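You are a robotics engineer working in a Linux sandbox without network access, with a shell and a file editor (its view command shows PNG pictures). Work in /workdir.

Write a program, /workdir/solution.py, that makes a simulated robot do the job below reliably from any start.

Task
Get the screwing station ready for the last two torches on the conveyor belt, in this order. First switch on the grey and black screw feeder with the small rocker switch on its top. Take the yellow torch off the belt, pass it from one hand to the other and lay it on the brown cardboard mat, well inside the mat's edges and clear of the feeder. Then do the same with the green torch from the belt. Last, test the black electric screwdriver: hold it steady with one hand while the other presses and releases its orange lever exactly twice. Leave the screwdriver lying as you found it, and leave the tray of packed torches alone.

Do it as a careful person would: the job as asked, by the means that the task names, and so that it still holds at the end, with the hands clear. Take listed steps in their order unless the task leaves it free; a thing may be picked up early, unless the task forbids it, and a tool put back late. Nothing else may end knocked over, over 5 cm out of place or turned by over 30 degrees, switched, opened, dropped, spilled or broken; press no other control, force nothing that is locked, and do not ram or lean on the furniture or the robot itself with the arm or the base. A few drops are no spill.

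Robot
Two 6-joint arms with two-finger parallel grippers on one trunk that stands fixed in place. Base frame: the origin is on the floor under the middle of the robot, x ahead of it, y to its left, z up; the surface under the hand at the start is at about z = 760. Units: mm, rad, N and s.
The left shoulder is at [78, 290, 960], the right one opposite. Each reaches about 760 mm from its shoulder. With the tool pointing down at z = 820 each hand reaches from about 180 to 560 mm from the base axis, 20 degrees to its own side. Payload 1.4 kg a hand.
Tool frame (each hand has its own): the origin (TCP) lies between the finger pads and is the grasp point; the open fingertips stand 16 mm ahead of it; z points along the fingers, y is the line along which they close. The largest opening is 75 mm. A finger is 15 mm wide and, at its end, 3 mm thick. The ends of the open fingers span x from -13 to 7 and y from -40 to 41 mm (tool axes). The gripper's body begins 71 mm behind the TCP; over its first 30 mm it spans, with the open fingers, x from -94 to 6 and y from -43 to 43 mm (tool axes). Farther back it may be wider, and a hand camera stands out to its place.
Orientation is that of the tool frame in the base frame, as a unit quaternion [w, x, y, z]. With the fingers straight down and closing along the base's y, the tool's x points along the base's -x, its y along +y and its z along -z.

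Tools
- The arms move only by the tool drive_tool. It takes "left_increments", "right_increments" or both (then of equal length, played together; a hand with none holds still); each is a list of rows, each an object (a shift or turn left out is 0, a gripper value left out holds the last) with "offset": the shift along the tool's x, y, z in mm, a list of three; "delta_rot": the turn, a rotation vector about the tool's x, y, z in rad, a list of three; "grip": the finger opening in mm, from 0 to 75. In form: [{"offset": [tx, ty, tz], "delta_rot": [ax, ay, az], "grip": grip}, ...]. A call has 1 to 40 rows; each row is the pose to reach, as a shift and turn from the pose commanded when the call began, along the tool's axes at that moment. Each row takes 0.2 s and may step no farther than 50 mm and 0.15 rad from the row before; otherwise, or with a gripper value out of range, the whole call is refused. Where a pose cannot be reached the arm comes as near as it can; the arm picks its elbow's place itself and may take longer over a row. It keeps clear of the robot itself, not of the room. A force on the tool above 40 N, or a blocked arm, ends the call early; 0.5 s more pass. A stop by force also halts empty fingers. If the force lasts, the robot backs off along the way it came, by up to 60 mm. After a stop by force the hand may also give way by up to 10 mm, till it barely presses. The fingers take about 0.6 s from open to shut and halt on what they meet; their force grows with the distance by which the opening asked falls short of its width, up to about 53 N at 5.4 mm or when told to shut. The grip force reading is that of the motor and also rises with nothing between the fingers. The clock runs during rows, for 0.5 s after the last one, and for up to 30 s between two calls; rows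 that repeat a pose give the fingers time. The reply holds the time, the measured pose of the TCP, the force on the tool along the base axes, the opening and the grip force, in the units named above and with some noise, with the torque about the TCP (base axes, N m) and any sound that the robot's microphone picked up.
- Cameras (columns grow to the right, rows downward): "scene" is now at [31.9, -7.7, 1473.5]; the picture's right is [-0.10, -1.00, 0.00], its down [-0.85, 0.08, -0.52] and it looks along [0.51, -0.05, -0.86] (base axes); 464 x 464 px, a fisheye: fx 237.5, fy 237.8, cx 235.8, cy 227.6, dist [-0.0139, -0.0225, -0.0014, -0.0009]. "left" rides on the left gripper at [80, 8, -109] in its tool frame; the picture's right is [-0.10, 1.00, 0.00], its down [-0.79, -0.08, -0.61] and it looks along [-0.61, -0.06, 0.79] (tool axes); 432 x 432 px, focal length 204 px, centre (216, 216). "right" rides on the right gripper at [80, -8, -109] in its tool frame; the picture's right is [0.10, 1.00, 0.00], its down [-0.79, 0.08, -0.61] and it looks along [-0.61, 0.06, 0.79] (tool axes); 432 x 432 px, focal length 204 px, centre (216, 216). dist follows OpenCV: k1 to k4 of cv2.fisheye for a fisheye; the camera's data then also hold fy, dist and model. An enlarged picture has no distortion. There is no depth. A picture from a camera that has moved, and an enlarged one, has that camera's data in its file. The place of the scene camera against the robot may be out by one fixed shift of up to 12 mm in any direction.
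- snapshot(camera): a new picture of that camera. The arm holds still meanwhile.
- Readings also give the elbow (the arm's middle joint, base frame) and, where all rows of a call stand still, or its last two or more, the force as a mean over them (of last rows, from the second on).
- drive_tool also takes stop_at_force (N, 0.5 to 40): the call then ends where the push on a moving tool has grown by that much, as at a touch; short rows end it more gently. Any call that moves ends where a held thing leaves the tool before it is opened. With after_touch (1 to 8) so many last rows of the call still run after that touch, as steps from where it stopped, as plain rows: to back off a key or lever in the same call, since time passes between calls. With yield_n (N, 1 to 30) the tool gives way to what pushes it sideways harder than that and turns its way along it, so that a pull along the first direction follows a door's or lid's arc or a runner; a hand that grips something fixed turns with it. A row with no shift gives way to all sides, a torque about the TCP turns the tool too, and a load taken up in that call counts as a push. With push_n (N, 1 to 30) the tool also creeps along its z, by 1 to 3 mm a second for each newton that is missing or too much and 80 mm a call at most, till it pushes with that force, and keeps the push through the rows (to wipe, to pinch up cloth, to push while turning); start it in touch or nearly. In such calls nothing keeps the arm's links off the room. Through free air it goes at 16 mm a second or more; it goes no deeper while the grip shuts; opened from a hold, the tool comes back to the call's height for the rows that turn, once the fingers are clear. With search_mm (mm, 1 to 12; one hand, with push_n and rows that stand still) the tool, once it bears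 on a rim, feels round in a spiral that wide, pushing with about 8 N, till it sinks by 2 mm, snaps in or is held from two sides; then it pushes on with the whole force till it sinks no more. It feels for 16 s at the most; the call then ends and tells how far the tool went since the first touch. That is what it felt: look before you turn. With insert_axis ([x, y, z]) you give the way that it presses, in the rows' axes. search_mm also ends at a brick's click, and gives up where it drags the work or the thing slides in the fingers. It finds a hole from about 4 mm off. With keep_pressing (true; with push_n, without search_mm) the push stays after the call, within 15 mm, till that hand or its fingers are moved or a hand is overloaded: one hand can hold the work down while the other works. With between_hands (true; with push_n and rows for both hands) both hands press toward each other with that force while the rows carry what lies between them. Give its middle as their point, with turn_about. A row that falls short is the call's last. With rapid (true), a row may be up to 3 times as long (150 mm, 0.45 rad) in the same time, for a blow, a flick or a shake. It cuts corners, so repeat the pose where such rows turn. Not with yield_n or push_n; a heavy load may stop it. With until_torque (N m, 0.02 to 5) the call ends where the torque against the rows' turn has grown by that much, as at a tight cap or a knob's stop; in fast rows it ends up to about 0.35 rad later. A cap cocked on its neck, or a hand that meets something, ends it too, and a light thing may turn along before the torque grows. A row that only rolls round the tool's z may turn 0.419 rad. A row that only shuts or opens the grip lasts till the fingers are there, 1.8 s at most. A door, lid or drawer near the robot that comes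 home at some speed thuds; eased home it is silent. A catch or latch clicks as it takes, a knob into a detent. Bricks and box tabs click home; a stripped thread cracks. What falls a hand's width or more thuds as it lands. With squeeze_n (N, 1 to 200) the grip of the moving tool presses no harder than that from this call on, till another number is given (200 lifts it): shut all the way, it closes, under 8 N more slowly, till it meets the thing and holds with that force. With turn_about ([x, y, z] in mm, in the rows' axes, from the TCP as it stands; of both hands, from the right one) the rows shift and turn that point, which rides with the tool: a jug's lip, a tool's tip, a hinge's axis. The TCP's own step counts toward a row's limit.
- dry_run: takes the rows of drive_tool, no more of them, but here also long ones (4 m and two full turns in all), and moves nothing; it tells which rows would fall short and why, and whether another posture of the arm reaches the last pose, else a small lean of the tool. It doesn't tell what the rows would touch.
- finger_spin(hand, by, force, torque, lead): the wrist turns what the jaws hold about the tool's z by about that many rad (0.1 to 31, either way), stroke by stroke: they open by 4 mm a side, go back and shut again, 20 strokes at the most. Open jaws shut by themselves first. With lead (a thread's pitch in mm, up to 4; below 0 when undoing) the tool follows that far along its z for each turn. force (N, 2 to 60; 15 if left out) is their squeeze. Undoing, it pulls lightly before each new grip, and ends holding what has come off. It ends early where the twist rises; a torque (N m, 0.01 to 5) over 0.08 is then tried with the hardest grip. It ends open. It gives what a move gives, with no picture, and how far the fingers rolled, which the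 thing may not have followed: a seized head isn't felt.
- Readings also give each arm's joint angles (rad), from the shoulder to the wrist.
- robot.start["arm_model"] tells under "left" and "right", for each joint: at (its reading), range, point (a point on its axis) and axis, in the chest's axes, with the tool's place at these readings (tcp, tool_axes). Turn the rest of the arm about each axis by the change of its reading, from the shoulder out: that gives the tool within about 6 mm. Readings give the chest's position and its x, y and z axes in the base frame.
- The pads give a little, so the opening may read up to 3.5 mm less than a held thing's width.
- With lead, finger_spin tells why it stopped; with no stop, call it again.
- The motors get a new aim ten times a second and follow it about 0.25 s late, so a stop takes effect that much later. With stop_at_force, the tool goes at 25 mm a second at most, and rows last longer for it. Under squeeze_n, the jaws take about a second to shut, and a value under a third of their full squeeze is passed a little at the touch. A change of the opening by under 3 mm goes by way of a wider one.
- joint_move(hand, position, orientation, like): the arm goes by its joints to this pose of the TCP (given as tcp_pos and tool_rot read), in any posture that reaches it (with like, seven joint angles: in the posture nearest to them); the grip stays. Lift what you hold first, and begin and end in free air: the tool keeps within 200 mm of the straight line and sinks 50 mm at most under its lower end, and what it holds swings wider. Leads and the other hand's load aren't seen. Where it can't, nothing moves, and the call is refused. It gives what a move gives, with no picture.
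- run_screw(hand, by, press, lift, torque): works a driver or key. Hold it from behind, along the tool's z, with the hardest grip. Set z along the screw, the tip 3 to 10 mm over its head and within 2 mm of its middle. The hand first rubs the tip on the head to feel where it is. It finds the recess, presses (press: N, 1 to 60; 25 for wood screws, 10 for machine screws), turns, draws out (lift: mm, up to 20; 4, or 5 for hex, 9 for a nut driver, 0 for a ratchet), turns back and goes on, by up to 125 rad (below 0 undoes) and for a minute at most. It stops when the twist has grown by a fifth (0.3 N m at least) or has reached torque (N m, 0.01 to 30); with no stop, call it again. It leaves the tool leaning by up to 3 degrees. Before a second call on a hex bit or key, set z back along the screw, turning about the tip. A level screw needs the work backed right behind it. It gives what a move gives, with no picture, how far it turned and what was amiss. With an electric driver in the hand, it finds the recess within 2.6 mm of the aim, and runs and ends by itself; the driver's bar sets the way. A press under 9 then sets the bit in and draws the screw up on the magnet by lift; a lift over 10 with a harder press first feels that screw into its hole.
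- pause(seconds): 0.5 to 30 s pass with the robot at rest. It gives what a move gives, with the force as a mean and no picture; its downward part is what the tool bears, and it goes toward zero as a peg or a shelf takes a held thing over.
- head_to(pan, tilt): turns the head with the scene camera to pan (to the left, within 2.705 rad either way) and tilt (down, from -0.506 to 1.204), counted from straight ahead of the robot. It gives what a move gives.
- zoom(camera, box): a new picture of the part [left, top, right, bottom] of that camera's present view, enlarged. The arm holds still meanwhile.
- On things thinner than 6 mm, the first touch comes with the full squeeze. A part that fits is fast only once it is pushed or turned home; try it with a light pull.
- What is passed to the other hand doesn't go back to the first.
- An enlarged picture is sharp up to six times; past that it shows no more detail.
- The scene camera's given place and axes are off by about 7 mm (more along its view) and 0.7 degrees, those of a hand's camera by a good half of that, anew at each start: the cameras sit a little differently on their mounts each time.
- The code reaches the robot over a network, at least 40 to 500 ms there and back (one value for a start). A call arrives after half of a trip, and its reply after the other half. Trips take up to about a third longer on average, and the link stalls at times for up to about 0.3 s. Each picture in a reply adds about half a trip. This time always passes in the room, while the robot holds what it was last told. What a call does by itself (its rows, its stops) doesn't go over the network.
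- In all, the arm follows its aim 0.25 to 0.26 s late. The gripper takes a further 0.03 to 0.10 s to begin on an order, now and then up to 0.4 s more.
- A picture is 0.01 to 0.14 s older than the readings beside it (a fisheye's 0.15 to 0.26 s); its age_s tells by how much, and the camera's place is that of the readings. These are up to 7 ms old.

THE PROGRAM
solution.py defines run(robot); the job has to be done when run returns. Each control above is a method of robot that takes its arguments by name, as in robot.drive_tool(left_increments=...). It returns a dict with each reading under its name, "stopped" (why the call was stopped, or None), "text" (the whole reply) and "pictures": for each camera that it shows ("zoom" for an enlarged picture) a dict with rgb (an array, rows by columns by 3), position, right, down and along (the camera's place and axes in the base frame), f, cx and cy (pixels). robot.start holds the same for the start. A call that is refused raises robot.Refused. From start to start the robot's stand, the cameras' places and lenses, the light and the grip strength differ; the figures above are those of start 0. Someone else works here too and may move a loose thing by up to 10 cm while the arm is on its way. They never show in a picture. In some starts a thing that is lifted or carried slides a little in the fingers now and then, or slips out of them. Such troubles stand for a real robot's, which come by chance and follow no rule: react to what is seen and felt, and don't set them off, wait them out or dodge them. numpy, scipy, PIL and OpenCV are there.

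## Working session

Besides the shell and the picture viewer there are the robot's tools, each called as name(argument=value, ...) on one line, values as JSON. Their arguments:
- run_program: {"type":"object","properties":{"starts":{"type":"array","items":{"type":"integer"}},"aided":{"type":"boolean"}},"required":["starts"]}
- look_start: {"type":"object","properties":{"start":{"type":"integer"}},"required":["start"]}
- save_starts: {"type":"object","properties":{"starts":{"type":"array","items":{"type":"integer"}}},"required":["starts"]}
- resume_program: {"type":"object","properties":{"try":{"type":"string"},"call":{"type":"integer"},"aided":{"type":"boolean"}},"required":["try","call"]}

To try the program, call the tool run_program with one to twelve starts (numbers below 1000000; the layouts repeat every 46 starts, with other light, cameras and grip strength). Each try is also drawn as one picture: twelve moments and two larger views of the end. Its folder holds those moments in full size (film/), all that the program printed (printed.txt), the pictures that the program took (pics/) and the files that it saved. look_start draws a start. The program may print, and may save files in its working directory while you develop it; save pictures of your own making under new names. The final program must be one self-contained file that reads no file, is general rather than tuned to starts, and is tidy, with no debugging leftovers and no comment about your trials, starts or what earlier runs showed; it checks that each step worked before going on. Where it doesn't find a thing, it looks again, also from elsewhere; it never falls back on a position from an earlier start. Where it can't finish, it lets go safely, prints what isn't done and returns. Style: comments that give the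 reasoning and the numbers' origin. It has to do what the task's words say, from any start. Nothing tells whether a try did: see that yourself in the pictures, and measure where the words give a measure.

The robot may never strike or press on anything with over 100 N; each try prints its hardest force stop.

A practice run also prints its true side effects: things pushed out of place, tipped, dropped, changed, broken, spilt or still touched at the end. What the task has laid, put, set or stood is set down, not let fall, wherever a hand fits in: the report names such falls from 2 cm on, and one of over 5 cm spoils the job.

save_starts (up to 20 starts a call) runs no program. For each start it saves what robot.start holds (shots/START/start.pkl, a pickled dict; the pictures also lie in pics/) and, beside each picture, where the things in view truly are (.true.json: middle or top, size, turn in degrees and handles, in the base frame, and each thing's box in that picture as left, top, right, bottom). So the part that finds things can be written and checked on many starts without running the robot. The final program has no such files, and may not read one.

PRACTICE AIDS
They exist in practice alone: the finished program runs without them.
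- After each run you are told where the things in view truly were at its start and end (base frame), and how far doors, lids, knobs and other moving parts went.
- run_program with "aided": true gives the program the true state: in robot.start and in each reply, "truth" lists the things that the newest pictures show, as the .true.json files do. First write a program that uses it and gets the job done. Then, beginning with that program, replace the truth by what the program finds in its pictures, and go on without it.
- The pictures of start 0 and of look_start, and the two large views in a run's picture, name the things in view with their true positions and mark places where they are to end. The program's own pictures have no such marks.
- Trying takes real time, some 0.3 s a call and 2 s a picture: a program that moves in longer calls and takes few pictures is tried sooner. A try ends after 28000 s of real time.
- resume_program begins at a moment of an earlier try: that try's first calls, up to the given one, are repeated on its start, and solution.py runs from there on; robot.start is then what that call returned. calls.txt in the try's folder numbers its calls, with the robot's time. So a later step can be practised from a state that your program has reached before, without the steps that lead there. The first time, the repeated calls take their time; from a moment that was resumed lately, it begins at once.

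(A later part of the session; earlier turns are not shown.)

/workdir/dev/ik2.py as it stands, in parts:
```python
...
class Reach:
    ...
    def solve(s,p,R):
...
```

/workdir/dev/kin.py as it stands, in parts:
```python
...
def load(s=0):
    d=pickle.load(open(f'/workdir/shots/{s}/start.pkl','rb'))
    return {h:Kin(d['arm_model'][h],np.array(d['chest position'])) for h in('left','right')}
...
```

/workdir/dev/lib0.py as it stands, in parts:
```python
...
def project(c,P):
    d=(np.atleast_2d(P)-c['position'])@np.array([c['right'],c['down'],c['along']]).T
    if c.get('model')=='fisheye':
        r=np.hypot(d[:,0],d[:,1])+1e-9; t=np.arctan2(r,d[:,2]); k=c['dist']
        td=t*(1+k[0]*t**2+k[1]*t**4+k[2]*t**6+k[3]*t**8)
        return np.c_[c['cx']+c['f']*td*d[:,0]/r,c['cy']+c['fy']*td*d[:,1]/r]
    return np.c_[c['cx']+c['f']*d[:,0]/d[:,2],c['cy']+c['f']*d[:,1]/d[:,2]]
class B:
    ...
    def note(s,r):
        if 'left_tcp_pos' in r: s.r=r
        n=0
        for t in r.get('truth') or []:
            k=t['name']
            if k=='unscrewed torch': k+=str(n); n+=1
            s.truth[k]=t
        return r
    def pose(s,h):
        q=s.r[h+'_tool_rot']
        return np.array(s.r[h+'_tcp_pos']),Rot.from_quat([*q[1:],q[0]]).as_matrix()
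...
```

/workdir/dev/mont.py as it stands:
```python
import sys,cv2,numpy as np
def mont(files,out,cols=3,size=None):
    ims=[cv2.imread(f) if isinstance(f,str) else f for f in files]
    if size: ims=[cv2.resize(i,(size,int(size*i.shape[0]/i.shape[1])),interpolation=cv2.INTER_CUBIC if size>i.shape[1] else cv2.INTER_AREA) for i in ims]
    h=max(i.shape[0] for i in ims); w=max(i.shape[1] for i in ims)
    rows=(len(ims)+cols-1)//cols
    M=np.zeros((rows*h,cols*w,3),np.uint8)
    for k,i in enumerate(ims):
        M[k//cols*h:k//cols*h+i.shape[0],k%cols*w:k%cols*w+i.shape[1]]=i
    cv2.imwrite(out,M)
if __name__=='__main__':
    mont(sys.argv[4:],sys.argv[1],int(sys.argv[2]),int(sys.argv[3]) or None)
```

View /workdir/pics/m1.png

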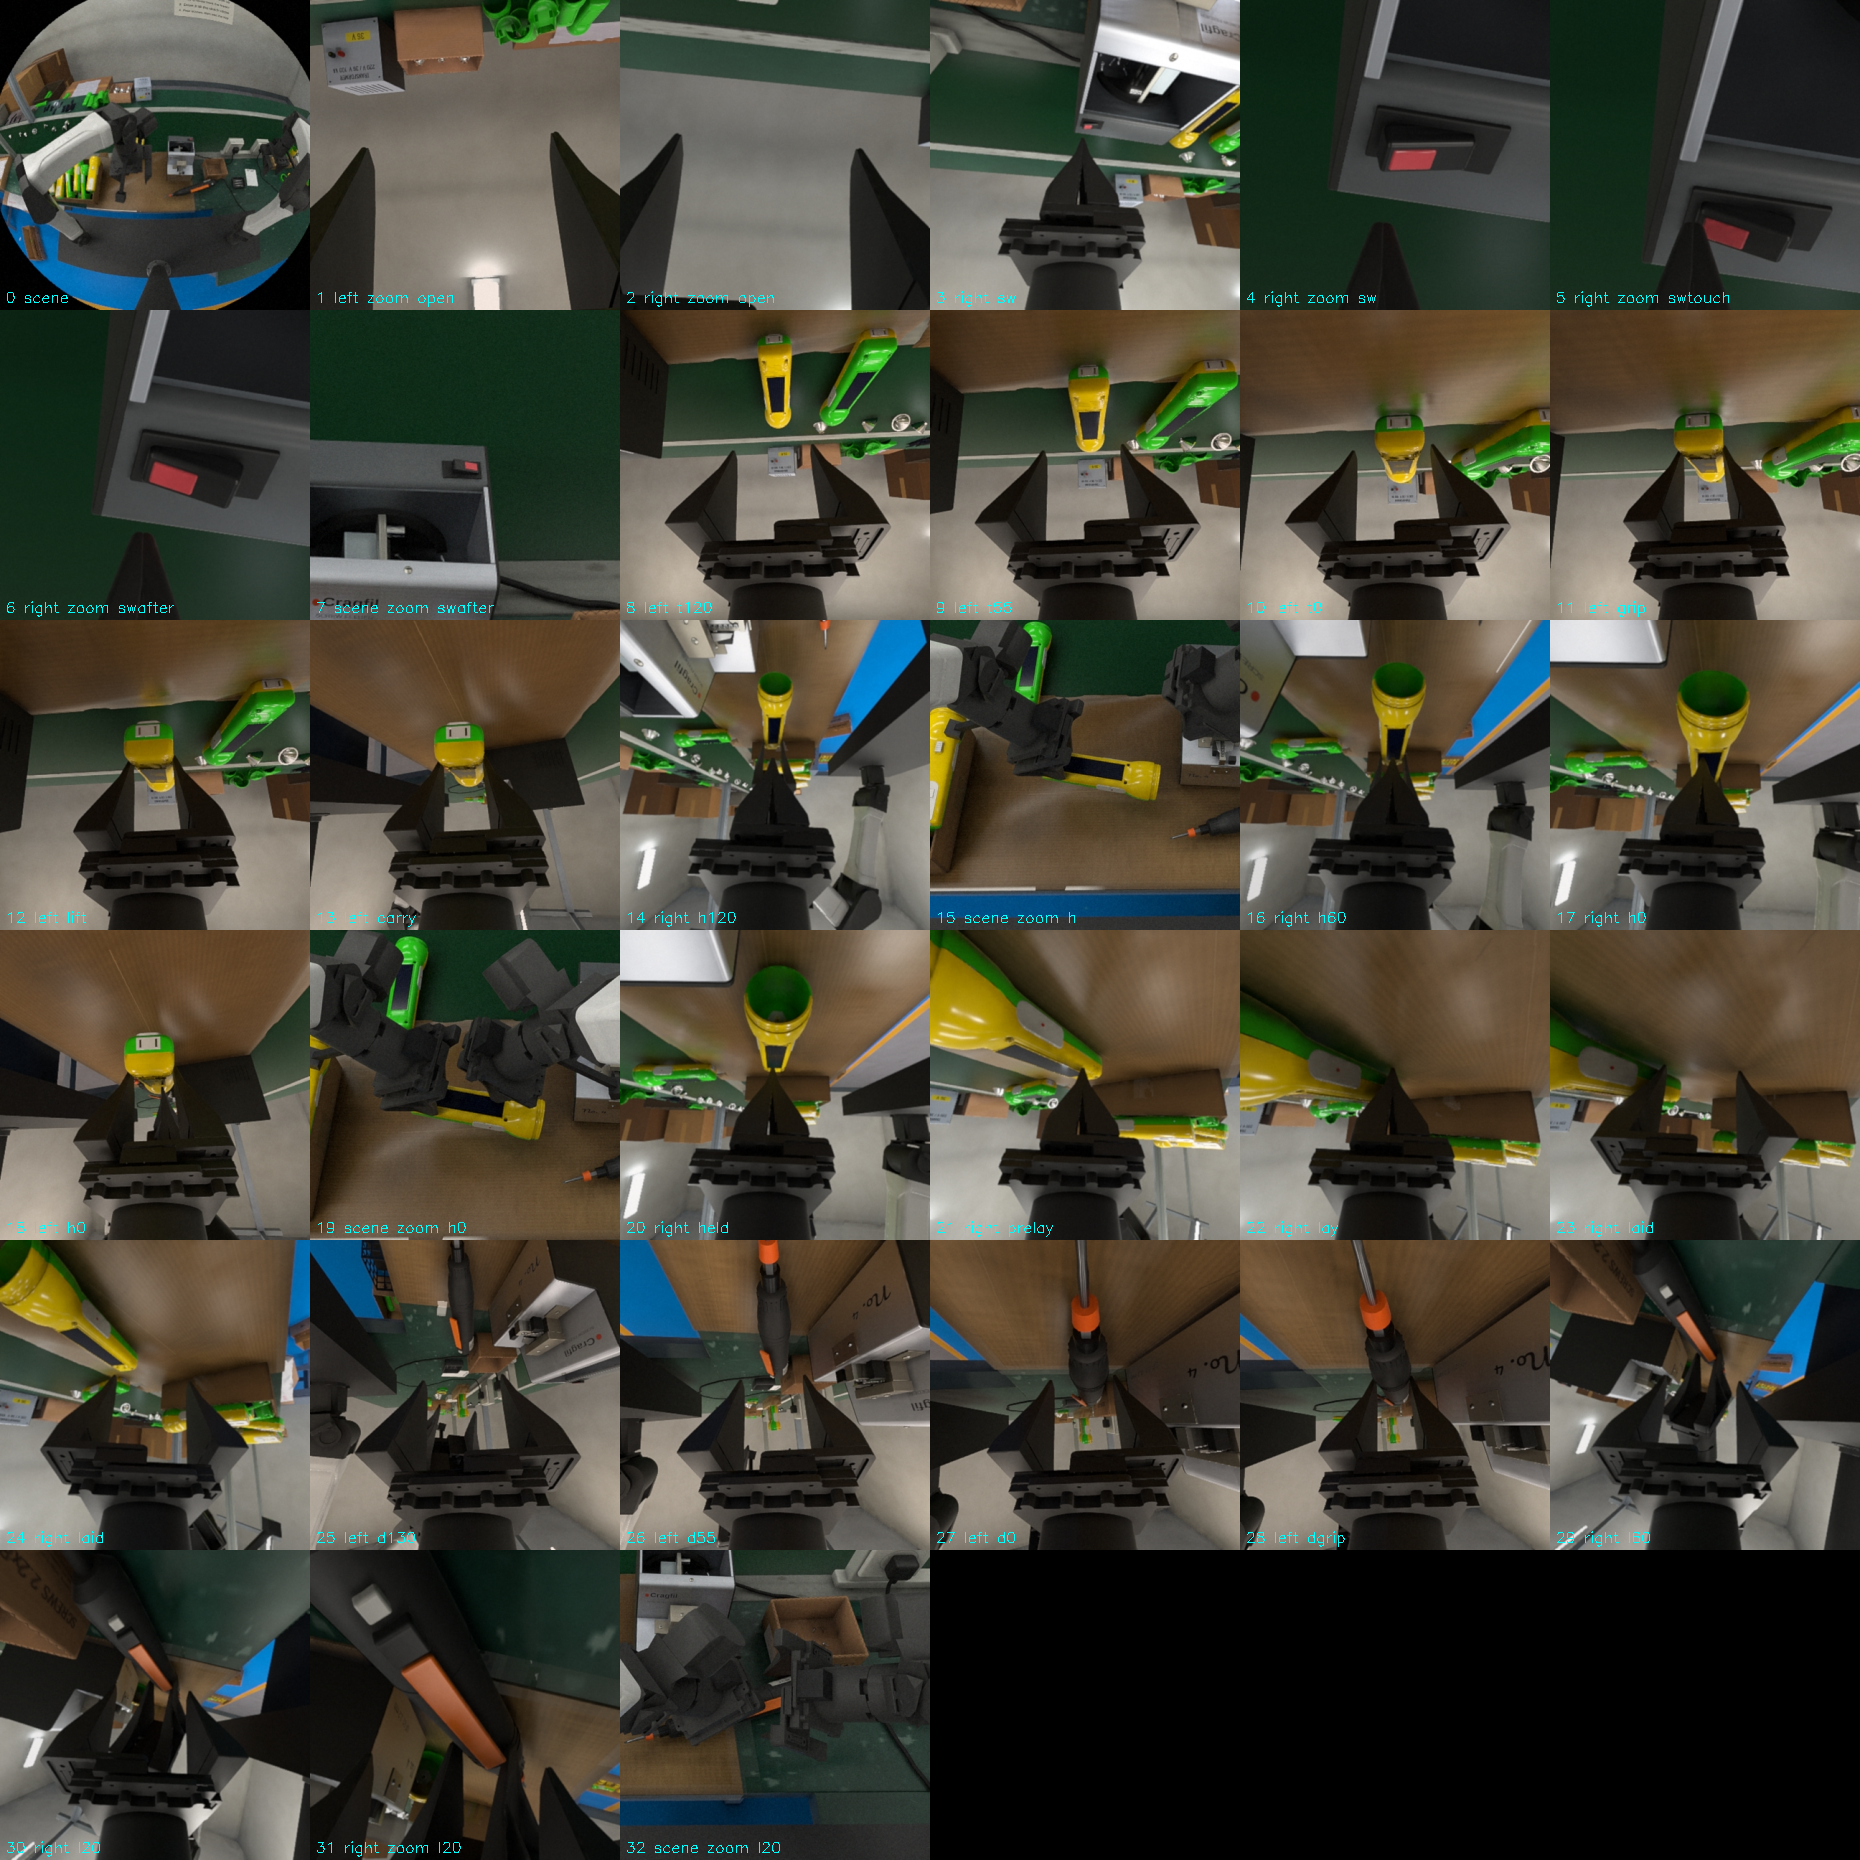

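```bash
cd /workdir; mkdir -p src; cat > src/p1_geom.py <<'E'
import itertools

import cv2
import numpy as np
from scipy.ndimage import binary_fill_holes, map_coordinates
from scipy.spatial.transform import Rotation

BENCH_Z = 760.0  # given with the task; belt and mat lie within 2 mm of it
UP = np.array([0.0, 0.0, 1.0])


class Trouble(Exception):
    """A step did not work; the caller may look again and repeat it."""


# ---------------------------------------------------------------- geometry
# A pose is a 4 x 4 matrix. Lengths are in mm, angles in degrees.

def unit(v):
    return np.asarray(v, float) / np.linalg.norm(v)


def shift(x=0.0, y=0.0, z=0.0):
    pose = np.eye(4)
    pose[:3, 3] = x, y, z
    return pose


def twist(offset, rotvec):
    pose = shift(*offset)
    pose[:3, :3] = cv2.Rodrigues(np.asarray(rotvec, float))[0]
    return pose


def turn(axis, degrees):
    return twist((0, 0, 0), np.eye(3)["xyz".index(axis)] * np.radians(degrees))


def rotvec(pose):
    return Rotation.from_matrix(pose[:3, :3]).as_rotvec()


def inv(pose):
    return np.linalg.inv(pose)


def apply(pose, points):
    return np.asarray(points, float) @ pose[:3, :3].T + pose[:3, 3]


def heading(v):
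    return np.degrees(np.arctan2(v[1], v[0]))


def gap(a, b):
    """Distance and angle between two poses."""
    step = inv(a) @ b
    return np.linalg.norm(step[:3, 3]), np.degrees(np.linalg.norm(rotvec(step)))


def between(a, b, mm, degrees):
    """Poses after a up to b, no farther apart than mm and degrees."""
    step = inv(a) @ b
    distance, angle = gap(a, b)
    n = max(1, int(np.ceil(max(distance / mm, angle / degrees))))
    axis = rotvec(step)
    return [a @ twist(step[:3, 3] * i / n, axis * i / n) for i in range(1, n + 1)]


E
cat > src/p2_pic.py <<'E'
# ---------------------------------------------------------------- pictures

class Picture:
    """A picture with its camera; mount corrects the camera's place in its own axes."""

    def __init__(self, data, mount=(0, 0, 0)):
        self.rgb = cv2.GaussianBlur(data["rgb"].astype(np.float32), (0, 0), 0.7)
        self.size = np.array(self.rgb.shape[1::-1])
        pose = shift(*data["position"])
        pose[:3, :3] = np.transpose([data["right"], data["down"], data["along"]])
        self.pose = pose @ shift(*mount)
        self.eye = self.pose[:3, 3]
        self.f = data["f"]
        self.centre = np.array([data["cx"], data["cy"]]) - 0.5  # as array indices
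        self.dist = data.get("dist")

    def depth(self, points):
        return (np.asarray(points) - self.eye) @ self.pose[:3, 2]

    def project(self, points):
        p = apply(inv(self.pose), points)
        if self.dist is None:
            return self.centre + self.f * p[..., :2] / np.maximum(p[..., 2:], 5)
        r = np.linalg.norm(p[..., :2], axis=-1, keepdims=True) + 1e-9
        t = np.arctan2(r, p[..., 2:])
        t = t * np.polyval([*self.dist[::-1], 1], t * t)
        return self.centre + self.f * t * p[..., :2] / r

    def rays(self, pixels):
        """Rays of depth 1 through pixels of a picture without distortion."""
        xy = (np.asarray(pixels, float) - self.centre) / self.f
        return xy @ self.pose[:3, :2].T + self.pose[:3, 2]

    def at_height(self, pixels, z):
        rays = self.rays(pixels)
        return self.eye + rays * (z - self.eye[2]) / rays[..., 2:]

    def sample(self, field, pixels):
        return map_coordinates(field, [pixels[..., 1], pixels[..., 0]], order=1, mode="nearest")

    def shows(self, pixels, border=2):
        return np.all((pixels >= border) & (pixels < self.size - 1 - border), axis=-1)

    def plastic(self):
        """Green minus blue: 100 to 200 on both torch colours, under 50 on belt and mat."""
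        return self.rgb[..., 1] - self.rgb[..., 2]

    def redness(self):
        """Red minus green: over 80 on the lever and the rocker's mark, under 45 on the mat."""
        return self.rgb[..., 0] - self.rgb[..., 1]

    def torch_masks(self):
        """Red over green is about 1.15 on yellow, 0.3 on green, 1.5 on the mat."""
        r, g, b = np.moveaxis(self.rgb, 2, 0)
        vivid = (g - b > 55) & (g - b > 0.5 * g)
        return {"yellow": vivid & (r > 0.75 * g) & (r < 1.4 * g), "green": vivid & (r <= 0.75 * g)}

    def warm_masks(self):
        """Orange has clearly more green than blue in it; the rocker's red has not."""
        r, g, b = np.moveaxis(self.rgb, 2, 0)
        warm = (r - g > 50) & (r > 1.55 * g)
        red = g - b < 0.15 * (r - g)
        return {"red": warm & red, "orange": warm & ~red & (r - g > 65) & (r > 1.7 * g)}


def blobs(mask, least=4):
    """The pixels (column, row) of each connected patch, largest first."""
    count, labels, stats, _ = cv2.connectedComponentsWithStats(mask.astype(np.uint8))
    order = sorted(range(1, count), key=lambda i: -stats[i, 4])
    return [np.argwhere(labels == i)[:, ::-1] for i in order if stats[i, 4] >= least]


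class Hull:
    """The outline of a convex part in a picture."""

    def __init__(self, pic, pose, points):
        pixels = pic.project(apply(pose, points))
        order = cv2.convexHull(pixels.astype(np.float32), returnPoints=False).ravel()
        self.points, self.pixels = points[order], pixels[order]
        self.depths = np.maximum(pic.depth(apply(pose, self.points)), 5)
        sides = np.roll(self.pixels, -1, 0) - self.pixels
        self.lengths = np.linalg.norm(sides, axis=1) + 1e-9
        self.normals = sides[:, ::-1] * (1, -1) / self.lengths[:, None]

    def covers(self, pixels, margin=0.0):
        return (pixels @ self.normals.T - np.sum(self.pixels * self.normals, 1)).max(1) < margin

    def edge(self, count):
        """Points of the part evenly spread over its outline, and the outward normals."""
        ends = np.cumsum(self.lengths)
        along = (np.arange(count) + 0.5) / count * ends[-1]
        i = np.searchsorted(ends, along)
        j = (i + 1) % len(ends)
        t = 1 - (ends[i] - along) / self.lengths[i]
        t = t * self.depths[i] / (t * self.depths[i] + (1 - t) * self.depths[j])
        return self.points[i] + t[:, None] * (self.points[j] - self.points[i]), self.normals[i]

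    def paint(self, canvas, value):
        cv2.fillConvexPoly(canvas, np.round(self.pixels).astype(np.int32), value)


def find_edges(pic, field, pixels, normals, span):
    """How far along each normal the field falls most steeply, and how steeply."""
    steps = np.arange(-span - 2, span + 2.1, 0.5)
    profile = pic.sample(field, pixels[:, None] + steps[:, None] * normals[:, None])
    fall, steps = profile[:, :-4] - profile[:, 4:], steps[2:-2]
    best = 1 + np.argmax((fall * np.exp(-0.5 * (steps / span) ** 2))[:, 1:-1], axis=1)
    before, peak, after = (fall[np.arange(len(best)), best + k] for k in (-1, 0, 1))
    fine = 0.25 * (after - before) / np.maximum(2 * peak - before - after, 1e-3)
    return steps[best] + np.clip(fine, -0.5, 0.5), peak


def fit_outline(pic, field, outline, pose, spread, spans, contrast=12.0):
    """Move a model until its outline lies on the edges of a colour field.

    outline(pose) gives points of the model and the picture directions in which the
    field falls there. spread tells how far the starting pose may be off (mm along and
    degrees about the model's axes); it settles what the picture leaves open. The search
    narrows through spans (pixels). Gives the pose and the share of the outline found.
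    """
    first = pose
    stiffness = 1 / np.r_[spread[:3], np.radians(spread[3:])] ** 2
    for span in spans:
        points, normals = outline(pose)
        if len(points) < 12:
            return pose, 0.0
        pixels = pic.project(apply(pose, points))
        offsets, falls = find_edges(pic, field, pixels, normals, span)
        goals = pixels + offsets[:, None] * normals
        trust = np.clip(falls / contrast - 0.5, 0, 1) * pic.shows(goals)
        motions = [*np.eye(3), *(np.cross(axis, points) / 100 for axis in np.eye(3))]
        for _ in range(4):
            pixels = pic.project(apply(pose, points))
            miss = np.sum((goals - pixels) * normals, 1)
            slopes = np.transpose([np.sum((pic.project(apply(pose, points + 0.1 * m)) - pixels)
                                          * normals, 1) for m in motions]) * np.repeat([10, 1000], 3)
            # Neighbouring edge points share their errors: they count as 30 in all.
            weights = trust / (1 + (miss / max(0.3 * span, 0.8)) ** 2) ** 2 * 30 / len(points)
            back = inv(pose) @ first
            step = np.linalg.solve(
                slopes.T @ (weights[:, None] * slopes) + np.diag(stiffness),
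                slopes.T @ (weights * miss) + stiffness * np.r_[back[:3, 3], rotvec(back)])
            pose = pose @ twist(step[:3], step[3:])
    return pose, float(np.mean((np.abs(miss) < 0.6 * spans[-1]) & (trust > 0.5)))


E
cat > dev/common.py <<'E'
import sys,pickle,glob
sys.path.insert(0,'/workdir/dev')
from mont import mont
for f in sorted(glob.glob('/workdir/src/p*.py')): exec(compile(open(f).read(),f,'exec'))
np.set_printoptions(precision=1,suppress=True,linewidth=170)
def rpose(r,h):
    q=r[h+'_tool_rot']; T=shift(*r[h+'_tcp_pos']); T[:3,:3]=Rotation.from_quat([*q[1:],q[0]]).as_matrix(); return T
def fmt(T): return f"{T[:3,3]} ypr {Rotation.from_matrix(T[:3,:3]).as_euler('ZYX',degrees=True)}"
def draw(pic,pts,W=464,txt='',crop=None):
    k=W/pic.size[0]; im=pic.rgb[...,::-1]; o=np.zeros(2)
    if crop is not None:
        uv=pic.project(np.vstack(pts)); c=(uv.max(0)+uv.min(0))/2; h=min(np.ptp(uv,axis=0).max()/2*crop,pic.size[0]/2); o=c-h; k=W/(2*h)
    im=cv2.warpAffine(im,np.array([[k,0,-o[0]*k],[0,k,-o[1]*k]]),(W,W),flags=cv2.INTER_CUBIC).clip(0,255).astype(np.uint8).copy()
    for P,col in zip(pts,[(255,0,255),(255,255,0),(0,0,255),(255,255,255)]):
        if len(P):
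            for u in (pic.project(P)-o)*k: cv2.circle(im,tuple(np.round(u*16).astype(int)),20,col,-1,cv2.LINE_AA,4)
    cv2.putText(im,txt,(5,W-8),0,0.5,(255,255,0)); return im
E
cat > dev/shape.py <<'E'
from common import *
def mount_of(e):
    h=e['tag'].split()[0]; pic=Picture(e['pic']); T=rpose(e['r'],h)
    g=pic.rgb.mean(2); m=g<0.6*np.median(g[200:260,180:260]); n,lab=cv2.connectedComponents(m.astype(np.uint8))
    A=[];b=[]
    for seed,y in(((340,20),-39.2),((340,411),39.2)):
        px=np.argwhere(lab==lab[seed])[:,::-1]; r=pic.rays(px)@T[:3,:3]; r/=r[:,2:]
        top=r[:,0].max(); d=unit([top,r[r[:,0]>top-0.012,1].mean(),1]); Pm=np.eye(3)-np.outer(d,d)
        A.append(Pm); b.append(Pm@[6,y,16])
    eye=np.linalg.lstsq(np.vstack(A),np.hstack(b))[0]
    return apply(inv(pic.pose)@T,eye)
def model(p):
    bw,bh,cr,s0,s1,pw,ph,r40,r50,r60,r84,tr,bw2,bh2=p
    a=np.linspace(0,2*np.pi,32,endpoint=False)+np.pi/32; c,s=np.cos(a),np.sin(a)
    def sec(x,w,h,r): return np.c_[np.full(32,x),np.sign(c)*(w-r)+r*c,np.sign(s)*(h-r)+r*s]
    body=np.vstack([sec(-84,bw-tr,bh-tr,cr),sec(-84+tr,bw,bh,cr),sec(32,bw2,bh2,cr)])
    head=np.vstack([sec(x,r,r,r) for x,r in((30,19),(40,r40),(50,r50),(60,r60),(76,27.5),(84,r84))])
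    panel=np.array([[x,y,ph] for x in(s0,s1) for y in(-pw,pw)])
    return body,head,panel
def outl(pic,m):
    def f(pose):
        b,h,pn=(Hull(pic,pose,x) for x in m); eye=apply(inv(pose),pic.eye); P=[];N=[]
        for a,o in((b,h),(h,b)):
            p,n=a.edge(70); k=~o.covers(pic.project(apply(pose,p)),1); P.append(p[k]);N.append(n[k])
        if eye[2]-20>0.15*np.linalg.norm(eye):
            p,n=pn.edge(60); k=~h.covers(pic.project(apply(pose,p)),2)|(eye[0]<60); P.append(p[k]);N.append(-n[k])
        return np.vstack(P),np.vstack(N)
    return f
if __name__=='__main__':
    V=[]
    L=pickle.load(open('runs/008_start4/log.pkl','rb')); ml,mr=mount_of(L[1]),mount_of(L[2]); print(ml,mr)
    for i in(8,9):
        for y in(100,220): V.append([Picture(L[i]['pic'],ml),shift(603,y,782)@turn('y',-3)])
    for i in(14,16): V.append([Picture(L[i]['pic'],mr),shift(366,78,832)@turn('z',-100)@turn('y',8)])
    V.append([Picture(L[24]['pic'],mr),shift(403,74,785)@turn('z',-110)@turn('y',-3)])
    for s in(0,2,3,5,1):
        e=[e for e in pickle.load(open(f'runs/007_start{s}/log.pkl','rb')) if 'torches' in e['tag']][0]
        pic=Picture(e['pic']); px=blobs(pic.torch_masks()['green' if s%2 else 'yellow'])[0]
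        V.append([pic,shift(*pic.at_height((px.max(0)+px.min(0))/2,788))@shift(0,0,-6)@turn('y',-3)])
    p=np.array([21,19,9,-48,28,11.5,19.5,23.5,26.3,27.5,26.5,3,21,19.])
    p0=p.copy()
    for it in range(8):
        J=[];r=[]
        for k,v in enumerate(V):
            pic=v[0]; f=outl(pic,model(p))
            v[1],q=fit_outline(pic,pic.plastic(),f,v[1],[15,15,15,6,6,6],[16,12,8,8,5,5,3] if it==0 else [4,3])
            if it==7: print(k,fmt(v[1]),round(q,2))
            P,N=f(v[1]); uv=pic.project(apply(v[1],P)); off,fall=find_edges(pic,pic.plastic(),uv,N,4)
            ok=(fall>12)&pic.shows(uv); G=(uv+off[:,None]*N)[ok]; isp=(np.abs(P[:,2]-p[6])<1e-6)[ok]
            def res(p,T):
                d=[(G@H.normals.T-np.sum(H.pixels*H.normals,1)).max(1) for H in(Hull(pic,T,x) for x in model(p))]
                return np.where(isp,d[2],np.minimum(d[0],d[1]))
            r0=res(p,v[1]); j=np.zeros((len(r0),len(p)+6*len(V)))
            for a in range(len(p)): j[:,a]=(res(p+0.1*np.eye(len(p))[a],v[1])-r0)/0.1
            for a in range(6): d=np.eye(6)[a]*0.1; j[:,len(p)+6*k+a]=(res(p,v[1]@twist(d[:3],d[3:]/100))-r0)/0.1
            w=1/np.sqrt(1+r0**2); J.append(j*w[:,None]); r.append(r0*w)
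        J=np.vstack(J);r=np.hstack(r); d=np.linalg.solve(J.T@J+0.05*np.eye(J.shape[1]),-J.T@r); p+=d[:len(p)]
        for k,v in enumerate(V): e=d[len(p)+6*k:][:6]; v[1]=v[1]@twist(e[:3],e[3:]/100)
        print(p,r.std())
    mont([draw(v[0],[apply(v[1],outl(v[0],model(p))(v[1])[0])],440,str(k),1.2) for k,v in enumerate(V)],'pics/m1.png',4)
E
PYTHONPATH=dev python3 dev/shape.py
```

```text
Traceback (most recent call last):
  File "/workdir/dev/shape.py", line 1, in <module>
    from common import *
  File "/workdir/dev/common.py", line 3, in <module>
    from mont import mont
  File "/workdir/dev/mont.py", line 1, in <module>
    import sys,cv2,numpy as np
ModuleNotFoundError: No module named 'cv2'
```

View /workdir/pics/m1.png

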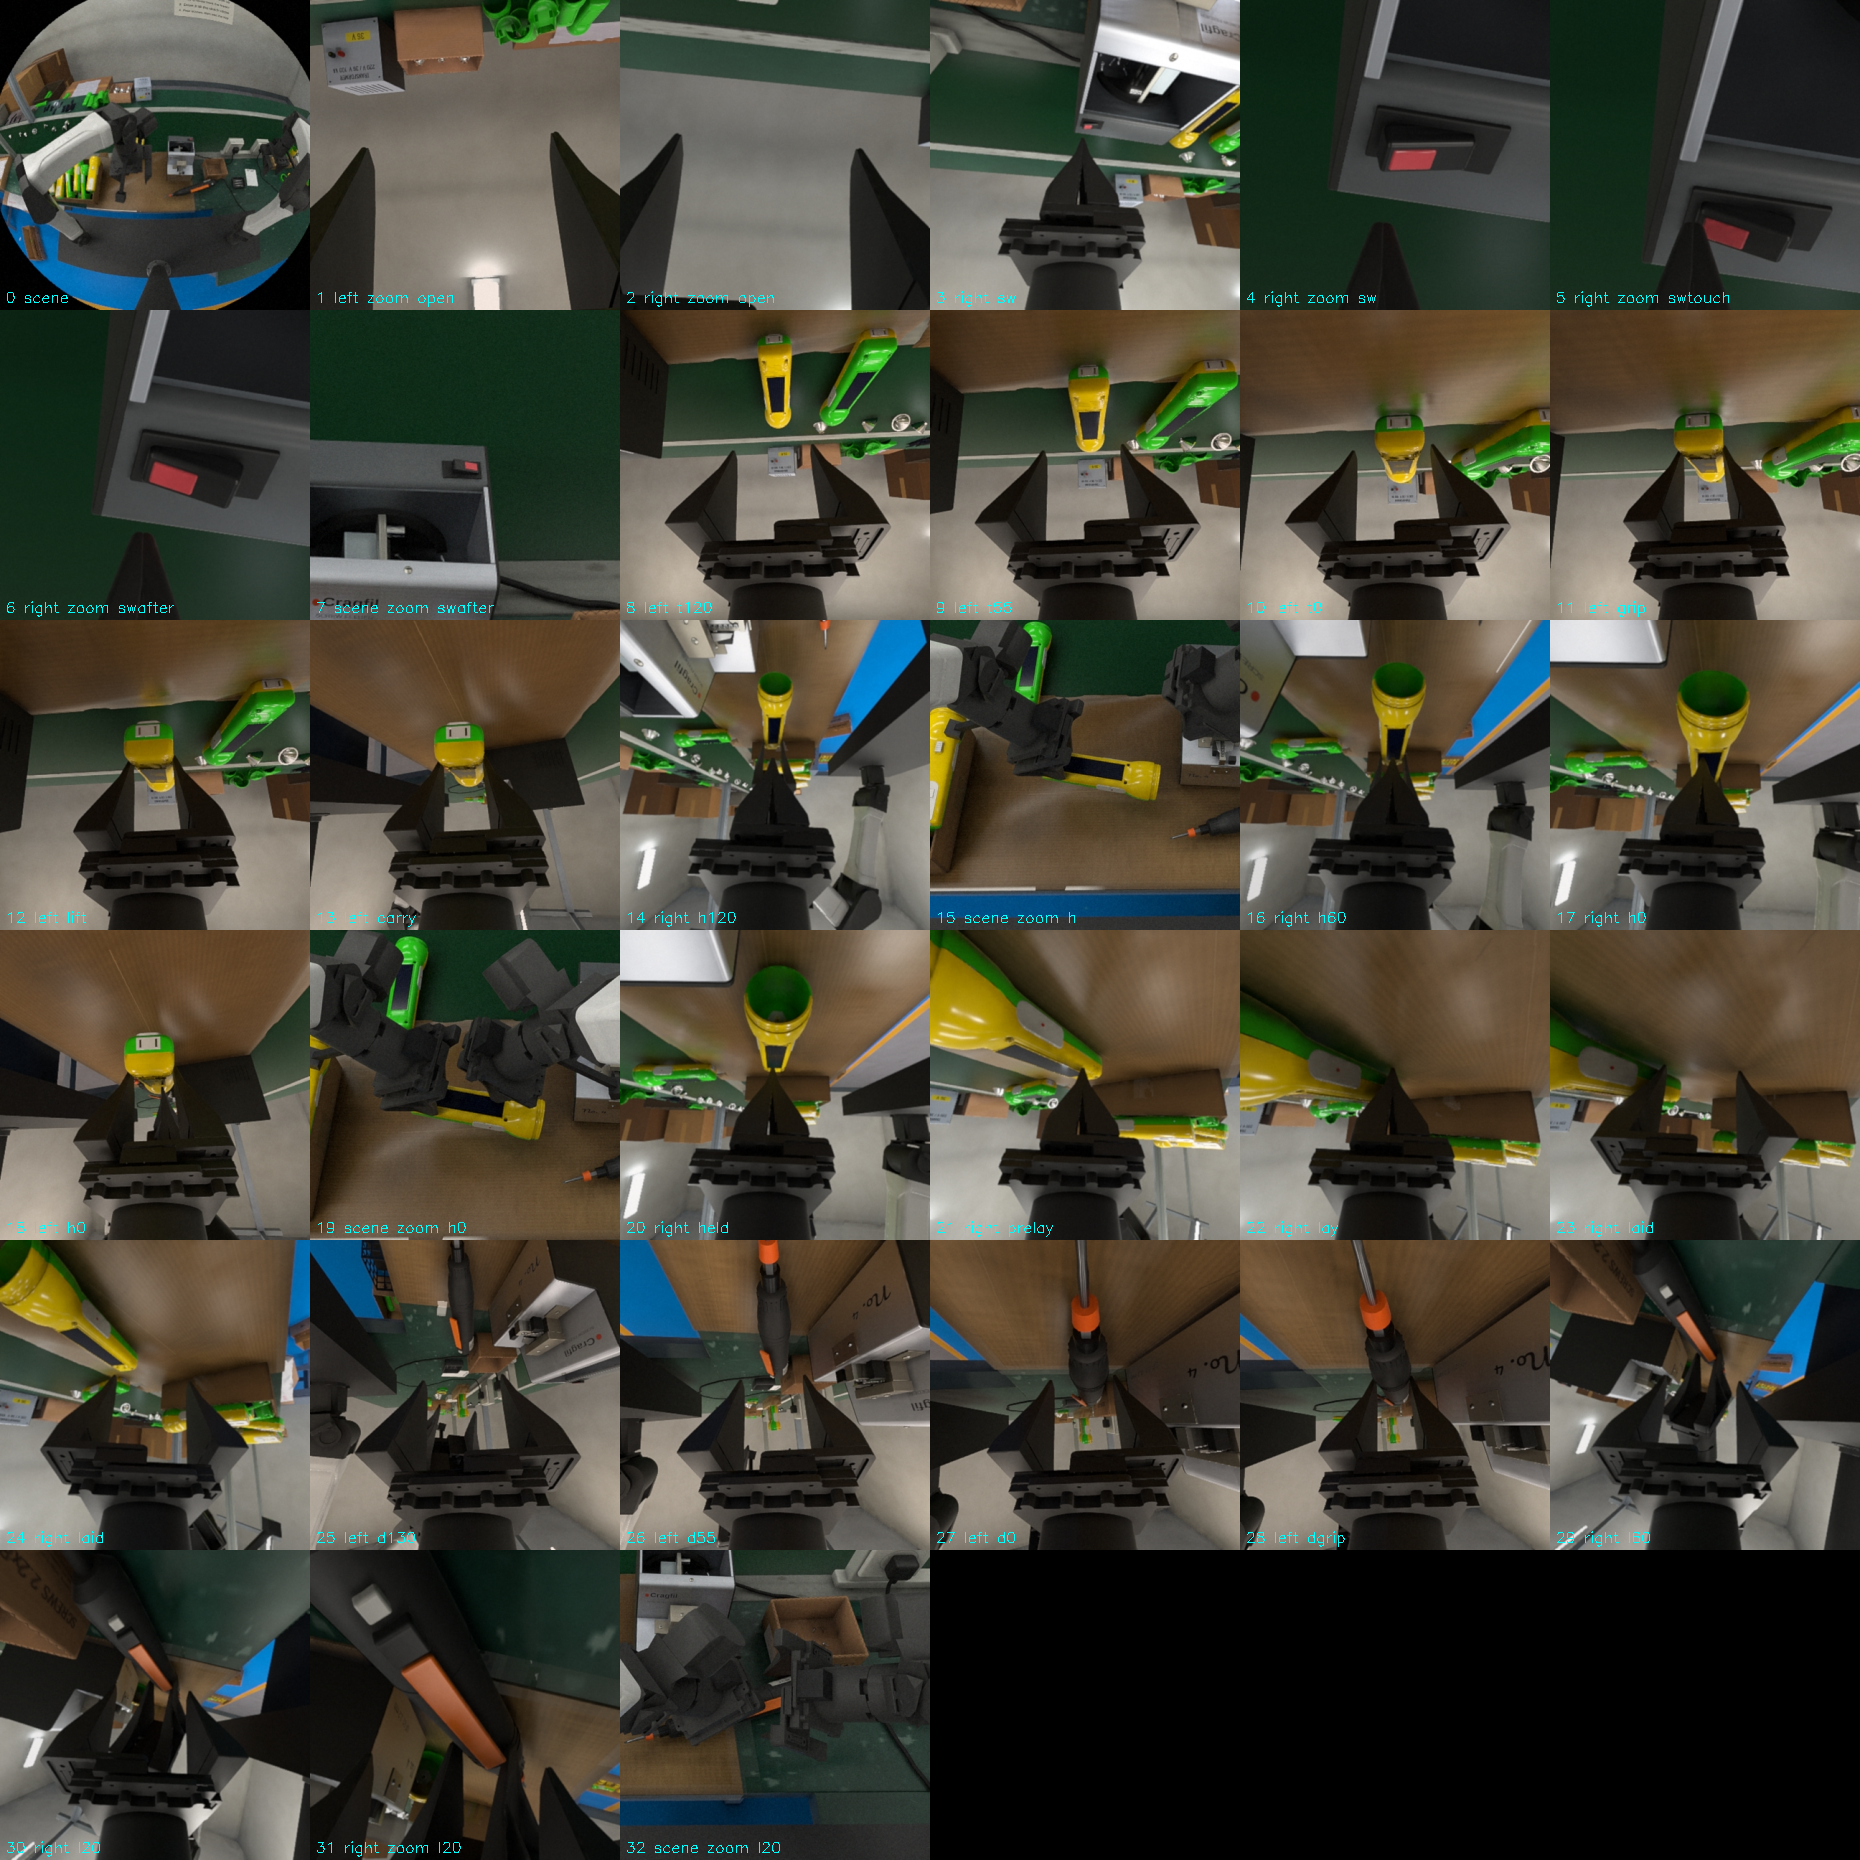

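```bash
cd /workdir; rm pics/m1.png; python3 dev/shape.py
```

```text
[ 2.  -0.5  2.6] [ 2.6  0.3 -6. ]
[ 20.4  16.3   6.8 -51.5  28.7  12.   18.3  23.5  26.4  28.3  26.4   0.6  20.2  18.6] 0.5563073996133756
[ 20.1  14.1   4.9 -54.7  29.7  12.3  17.2  23.2  26.4  28.3  26.2  -0.4  19.6  17.8] 0.46781896791880834
[ 23.3  16.9   5.4 -55.7  30.5  12.4  16.7  23.2  26.4  28.2  26.1   3.   19.4  18.1] 0.4413872776729907
[ 20.9  14.1   5.4 -57.8  31.   12.5  15.8  23.2  26.5  28.2  26.   -0.1  19.2  18.1] 0.5435829320842404
[ 22.   14.5   5.5 -57.6  32.   12.6  15.5  23.3  26.3  28.1  25.9   2.5  19.2  17.8] 0.46154497322340937
[ 20.9  12.8   4.6 -58.8  31.9  12.6  15.4  23.4  26.4  28.2  25.9   0.7  19.1  17.7] 0.48802855520602667
[ 20.5  12.    4.  -59.4  31.8  12.6  15.4  23.5  26.3  28.2  26.   -0.1  19.1  17.3] 0.42372555064248546
0 [609.6 105.3 762.9] ypr [-1.5  1.5  2.4] 0.96
1 [606.8 225.  771. ] ypr [-0.4  2.5 -1.8] 0.89
2 [612.5 106.2 766.3] ypr [-1.3  1.5  1.7] 0.9
3 [606.6 224.  773.9] ypr [ 0.6  2.6 -2.1] 0.85
4 [369.3  87.8 832.2] ypr [-98.6   7.6   7.9] 0.95
5 [364.5  88.2 835.1] ypr [-98.9   8.5   7.1] 0.92
6 [398.6  87.7 795.9] ypr [-112.4   -1.2   -5. ] 0.6
7 [616.2 145.2 792. ] ypr [ 0.1 -1.2 -2.4] 0.92
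8 [600.9  48.2 771. ] ypr [ 0.2  0.1 -1.7] 0.96
9 [667.2 224.7 787.4] ypr [ 0.6 -0.7 -1.8] 0.91
10 [601.3 270.5 770.7] ypr [ 0.2  0.3 -2. ] 0.92
11 [560.1 198.8 786.1] ypr [ 0.1 -0.1 -2.1] 0.93
[ 21.9  13.2   3.8 -58.1  32.3  12.6  15.4  23.4  26.3  28.1  25.9   2.7  19.1  17.1] 0.40985551874287657
```

View /workdir/pics/m1.png

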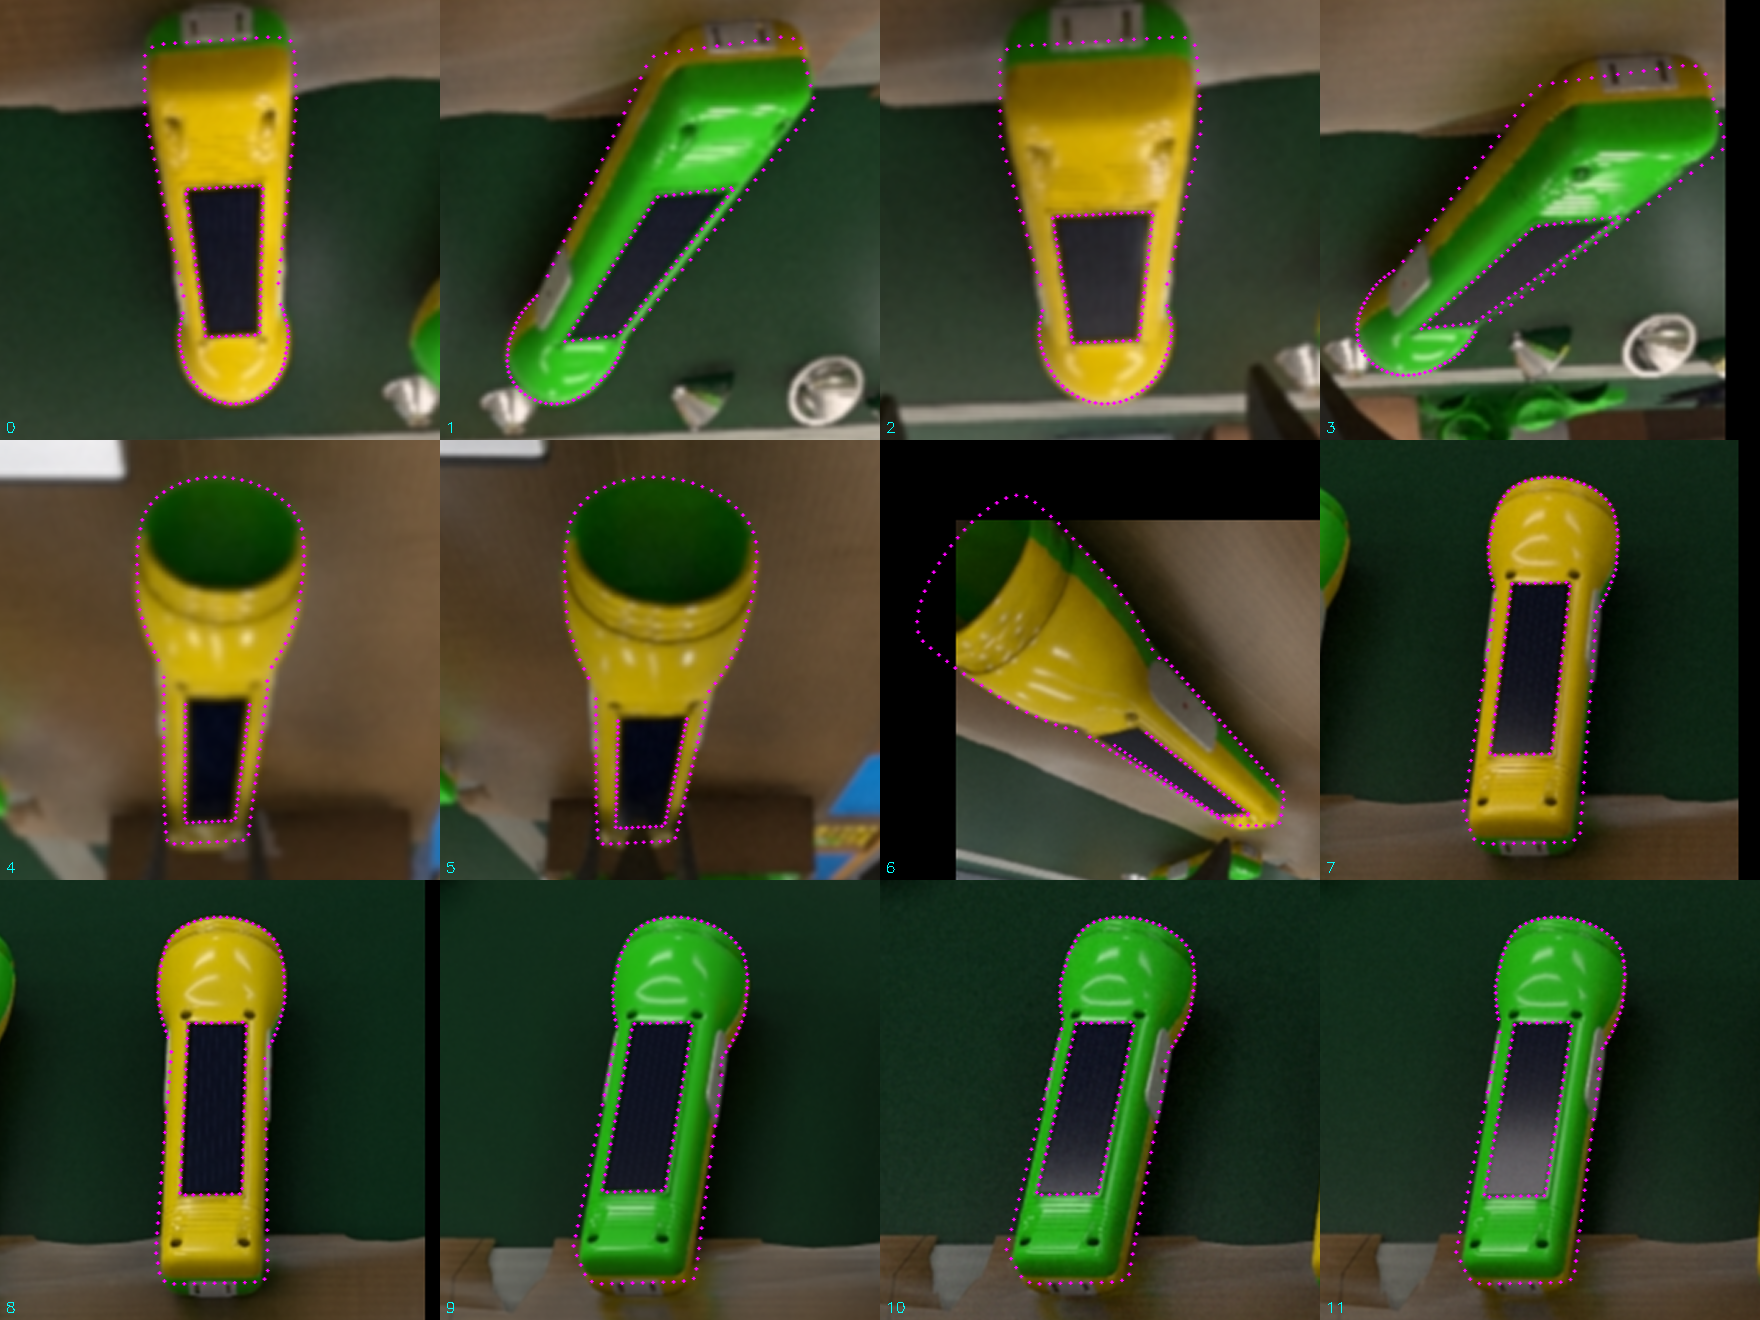

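```bash
cd /workdir; python3 - <<'E'
s=open('src/p2_pic.py').read()
s=s.replace('''        """Green minus blue: 100 to 200 on both torch colours, under 50 on belt and mat."""
        return self.rgb[..., 1] - self.rgb[..., 2]
''','''        """High on both torch colours, which lack blue; the ratio keeps it high in shade."""
        g, b = self.rgb[..., 1], self.rgb[..., 2]
        return 0.3 * (g - b) + 130 * np.clip((g - b) / (g + 10), 0.3, 1)
''')
open('src/p2_pic.py','w').write(s)
s=open('dev/shape.py').read()
s=s.replace("k=~o.covers(pic.project(apply(pose,p)),1);","k=~o.covers(pic.project(apply(pose,p)),1)&~((p[:,0]<-60)&(abs(p[:,1])<12)&(p[:,2]<0))&~((abs(p[:,0]-12)<24)&(abs(p[:,2])<12));")
s=s.replace("(60,r60),(76,27.5)","(60,r60),(66,27.5),(76,27.5)").replace("p=np.array([21,19,9,-48,28,11.5,19.5,23.5,26.3,27.5,26.5,3,21,19.])","p=np.array([20,19,9,-52,32,12,19,23,26,27.3,26.5,3,20,19.])")
s=s.replace("J.T@J+0.05*np.eye(J.shape[1])","J.T@J+np.diag([3]*len(p)+[0.05]*6*len(V))").replace("range(8)","range(14)").replace("it==7","it==13").replace("print(p,r.std())","it%3==1 and print(p,r.std())").replace(",440,str",",310,str").replace("png',4)","png',6)")
open('dev/shape.py','w').write(s)
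E
python3 dev/shape.py
```

```text
[ 2.  -0.5  2.6] [ 2.6  0.3 -6. ]
[ 20.2  18.4   9.5 -52.7  31.5  11.7  18.   23.4  26.7  28.3  26.    3.8  20.2  19.4] 0.5346953903468372
[ 20.2  18.1  10.  -53.6  31.2  11.5  17.2  23.7  26.8  28.6  25.7   4.9  20.   19.9] 0.5018195262972412
[ 20.3  17.9  10.4 -54.1  31.2  11.5  16.9  23.6  26.7  28.5  25.7   5.3  19.9  20.2] 0.48513183613059496
[ 20.3  17.8  10.7 -54.4  31.2  11.4  16.7  23.4  26.5  28.4  25.8   5.5  19.8  20.3] 0.47854197301462403
0 [607.8 106.4 763.1] ypr [-1.1 -1.1  5.8] 0.82
1 [594.8 220.5 778.3] ypr [-0.3  1.6  1.1] 0.91
2 [598.2 106.2 770.5] ypr [-0.9  2.6 -0.2] 0.91
3 [601.1 223.3 774.5] ypr [0.2 2.  1.3] 0.84
4 [369.2  88.  832.5] ypr [-98.4   7.8   7.7] 0.92
5 [364.5  87.6 834.8] ypr [-98.8   7.1   6.3] 0.88
6 [397.4  87.8 795.6] ypr [-112.    -0.8   -4. ] 0.52
7 [589.6 139.1 820. ] ypr [ 0.2 -1.4 -1.4] 0.99
8 [573.9  46.1 801.1] ypr [ 0.2 -0.1 -0.8] 0.97
9 [640.9 216.3 812.9] ypr [ 0.6 -1.3 -0.2] 0.94
10 [577.9 260.8 796.2] ypr [ 0.1 -0.5  0.1] 0.86
11 [538.6 191.6 810.6] ypr [-0.  -1.  -0.8] 0.88
[ 20.1  17.8  10.9 -54.6  31.2  11.3  16.6  23.2  26.3  28.2  25.8   5.6  19.9  20.3] 0.4698917330458769
```

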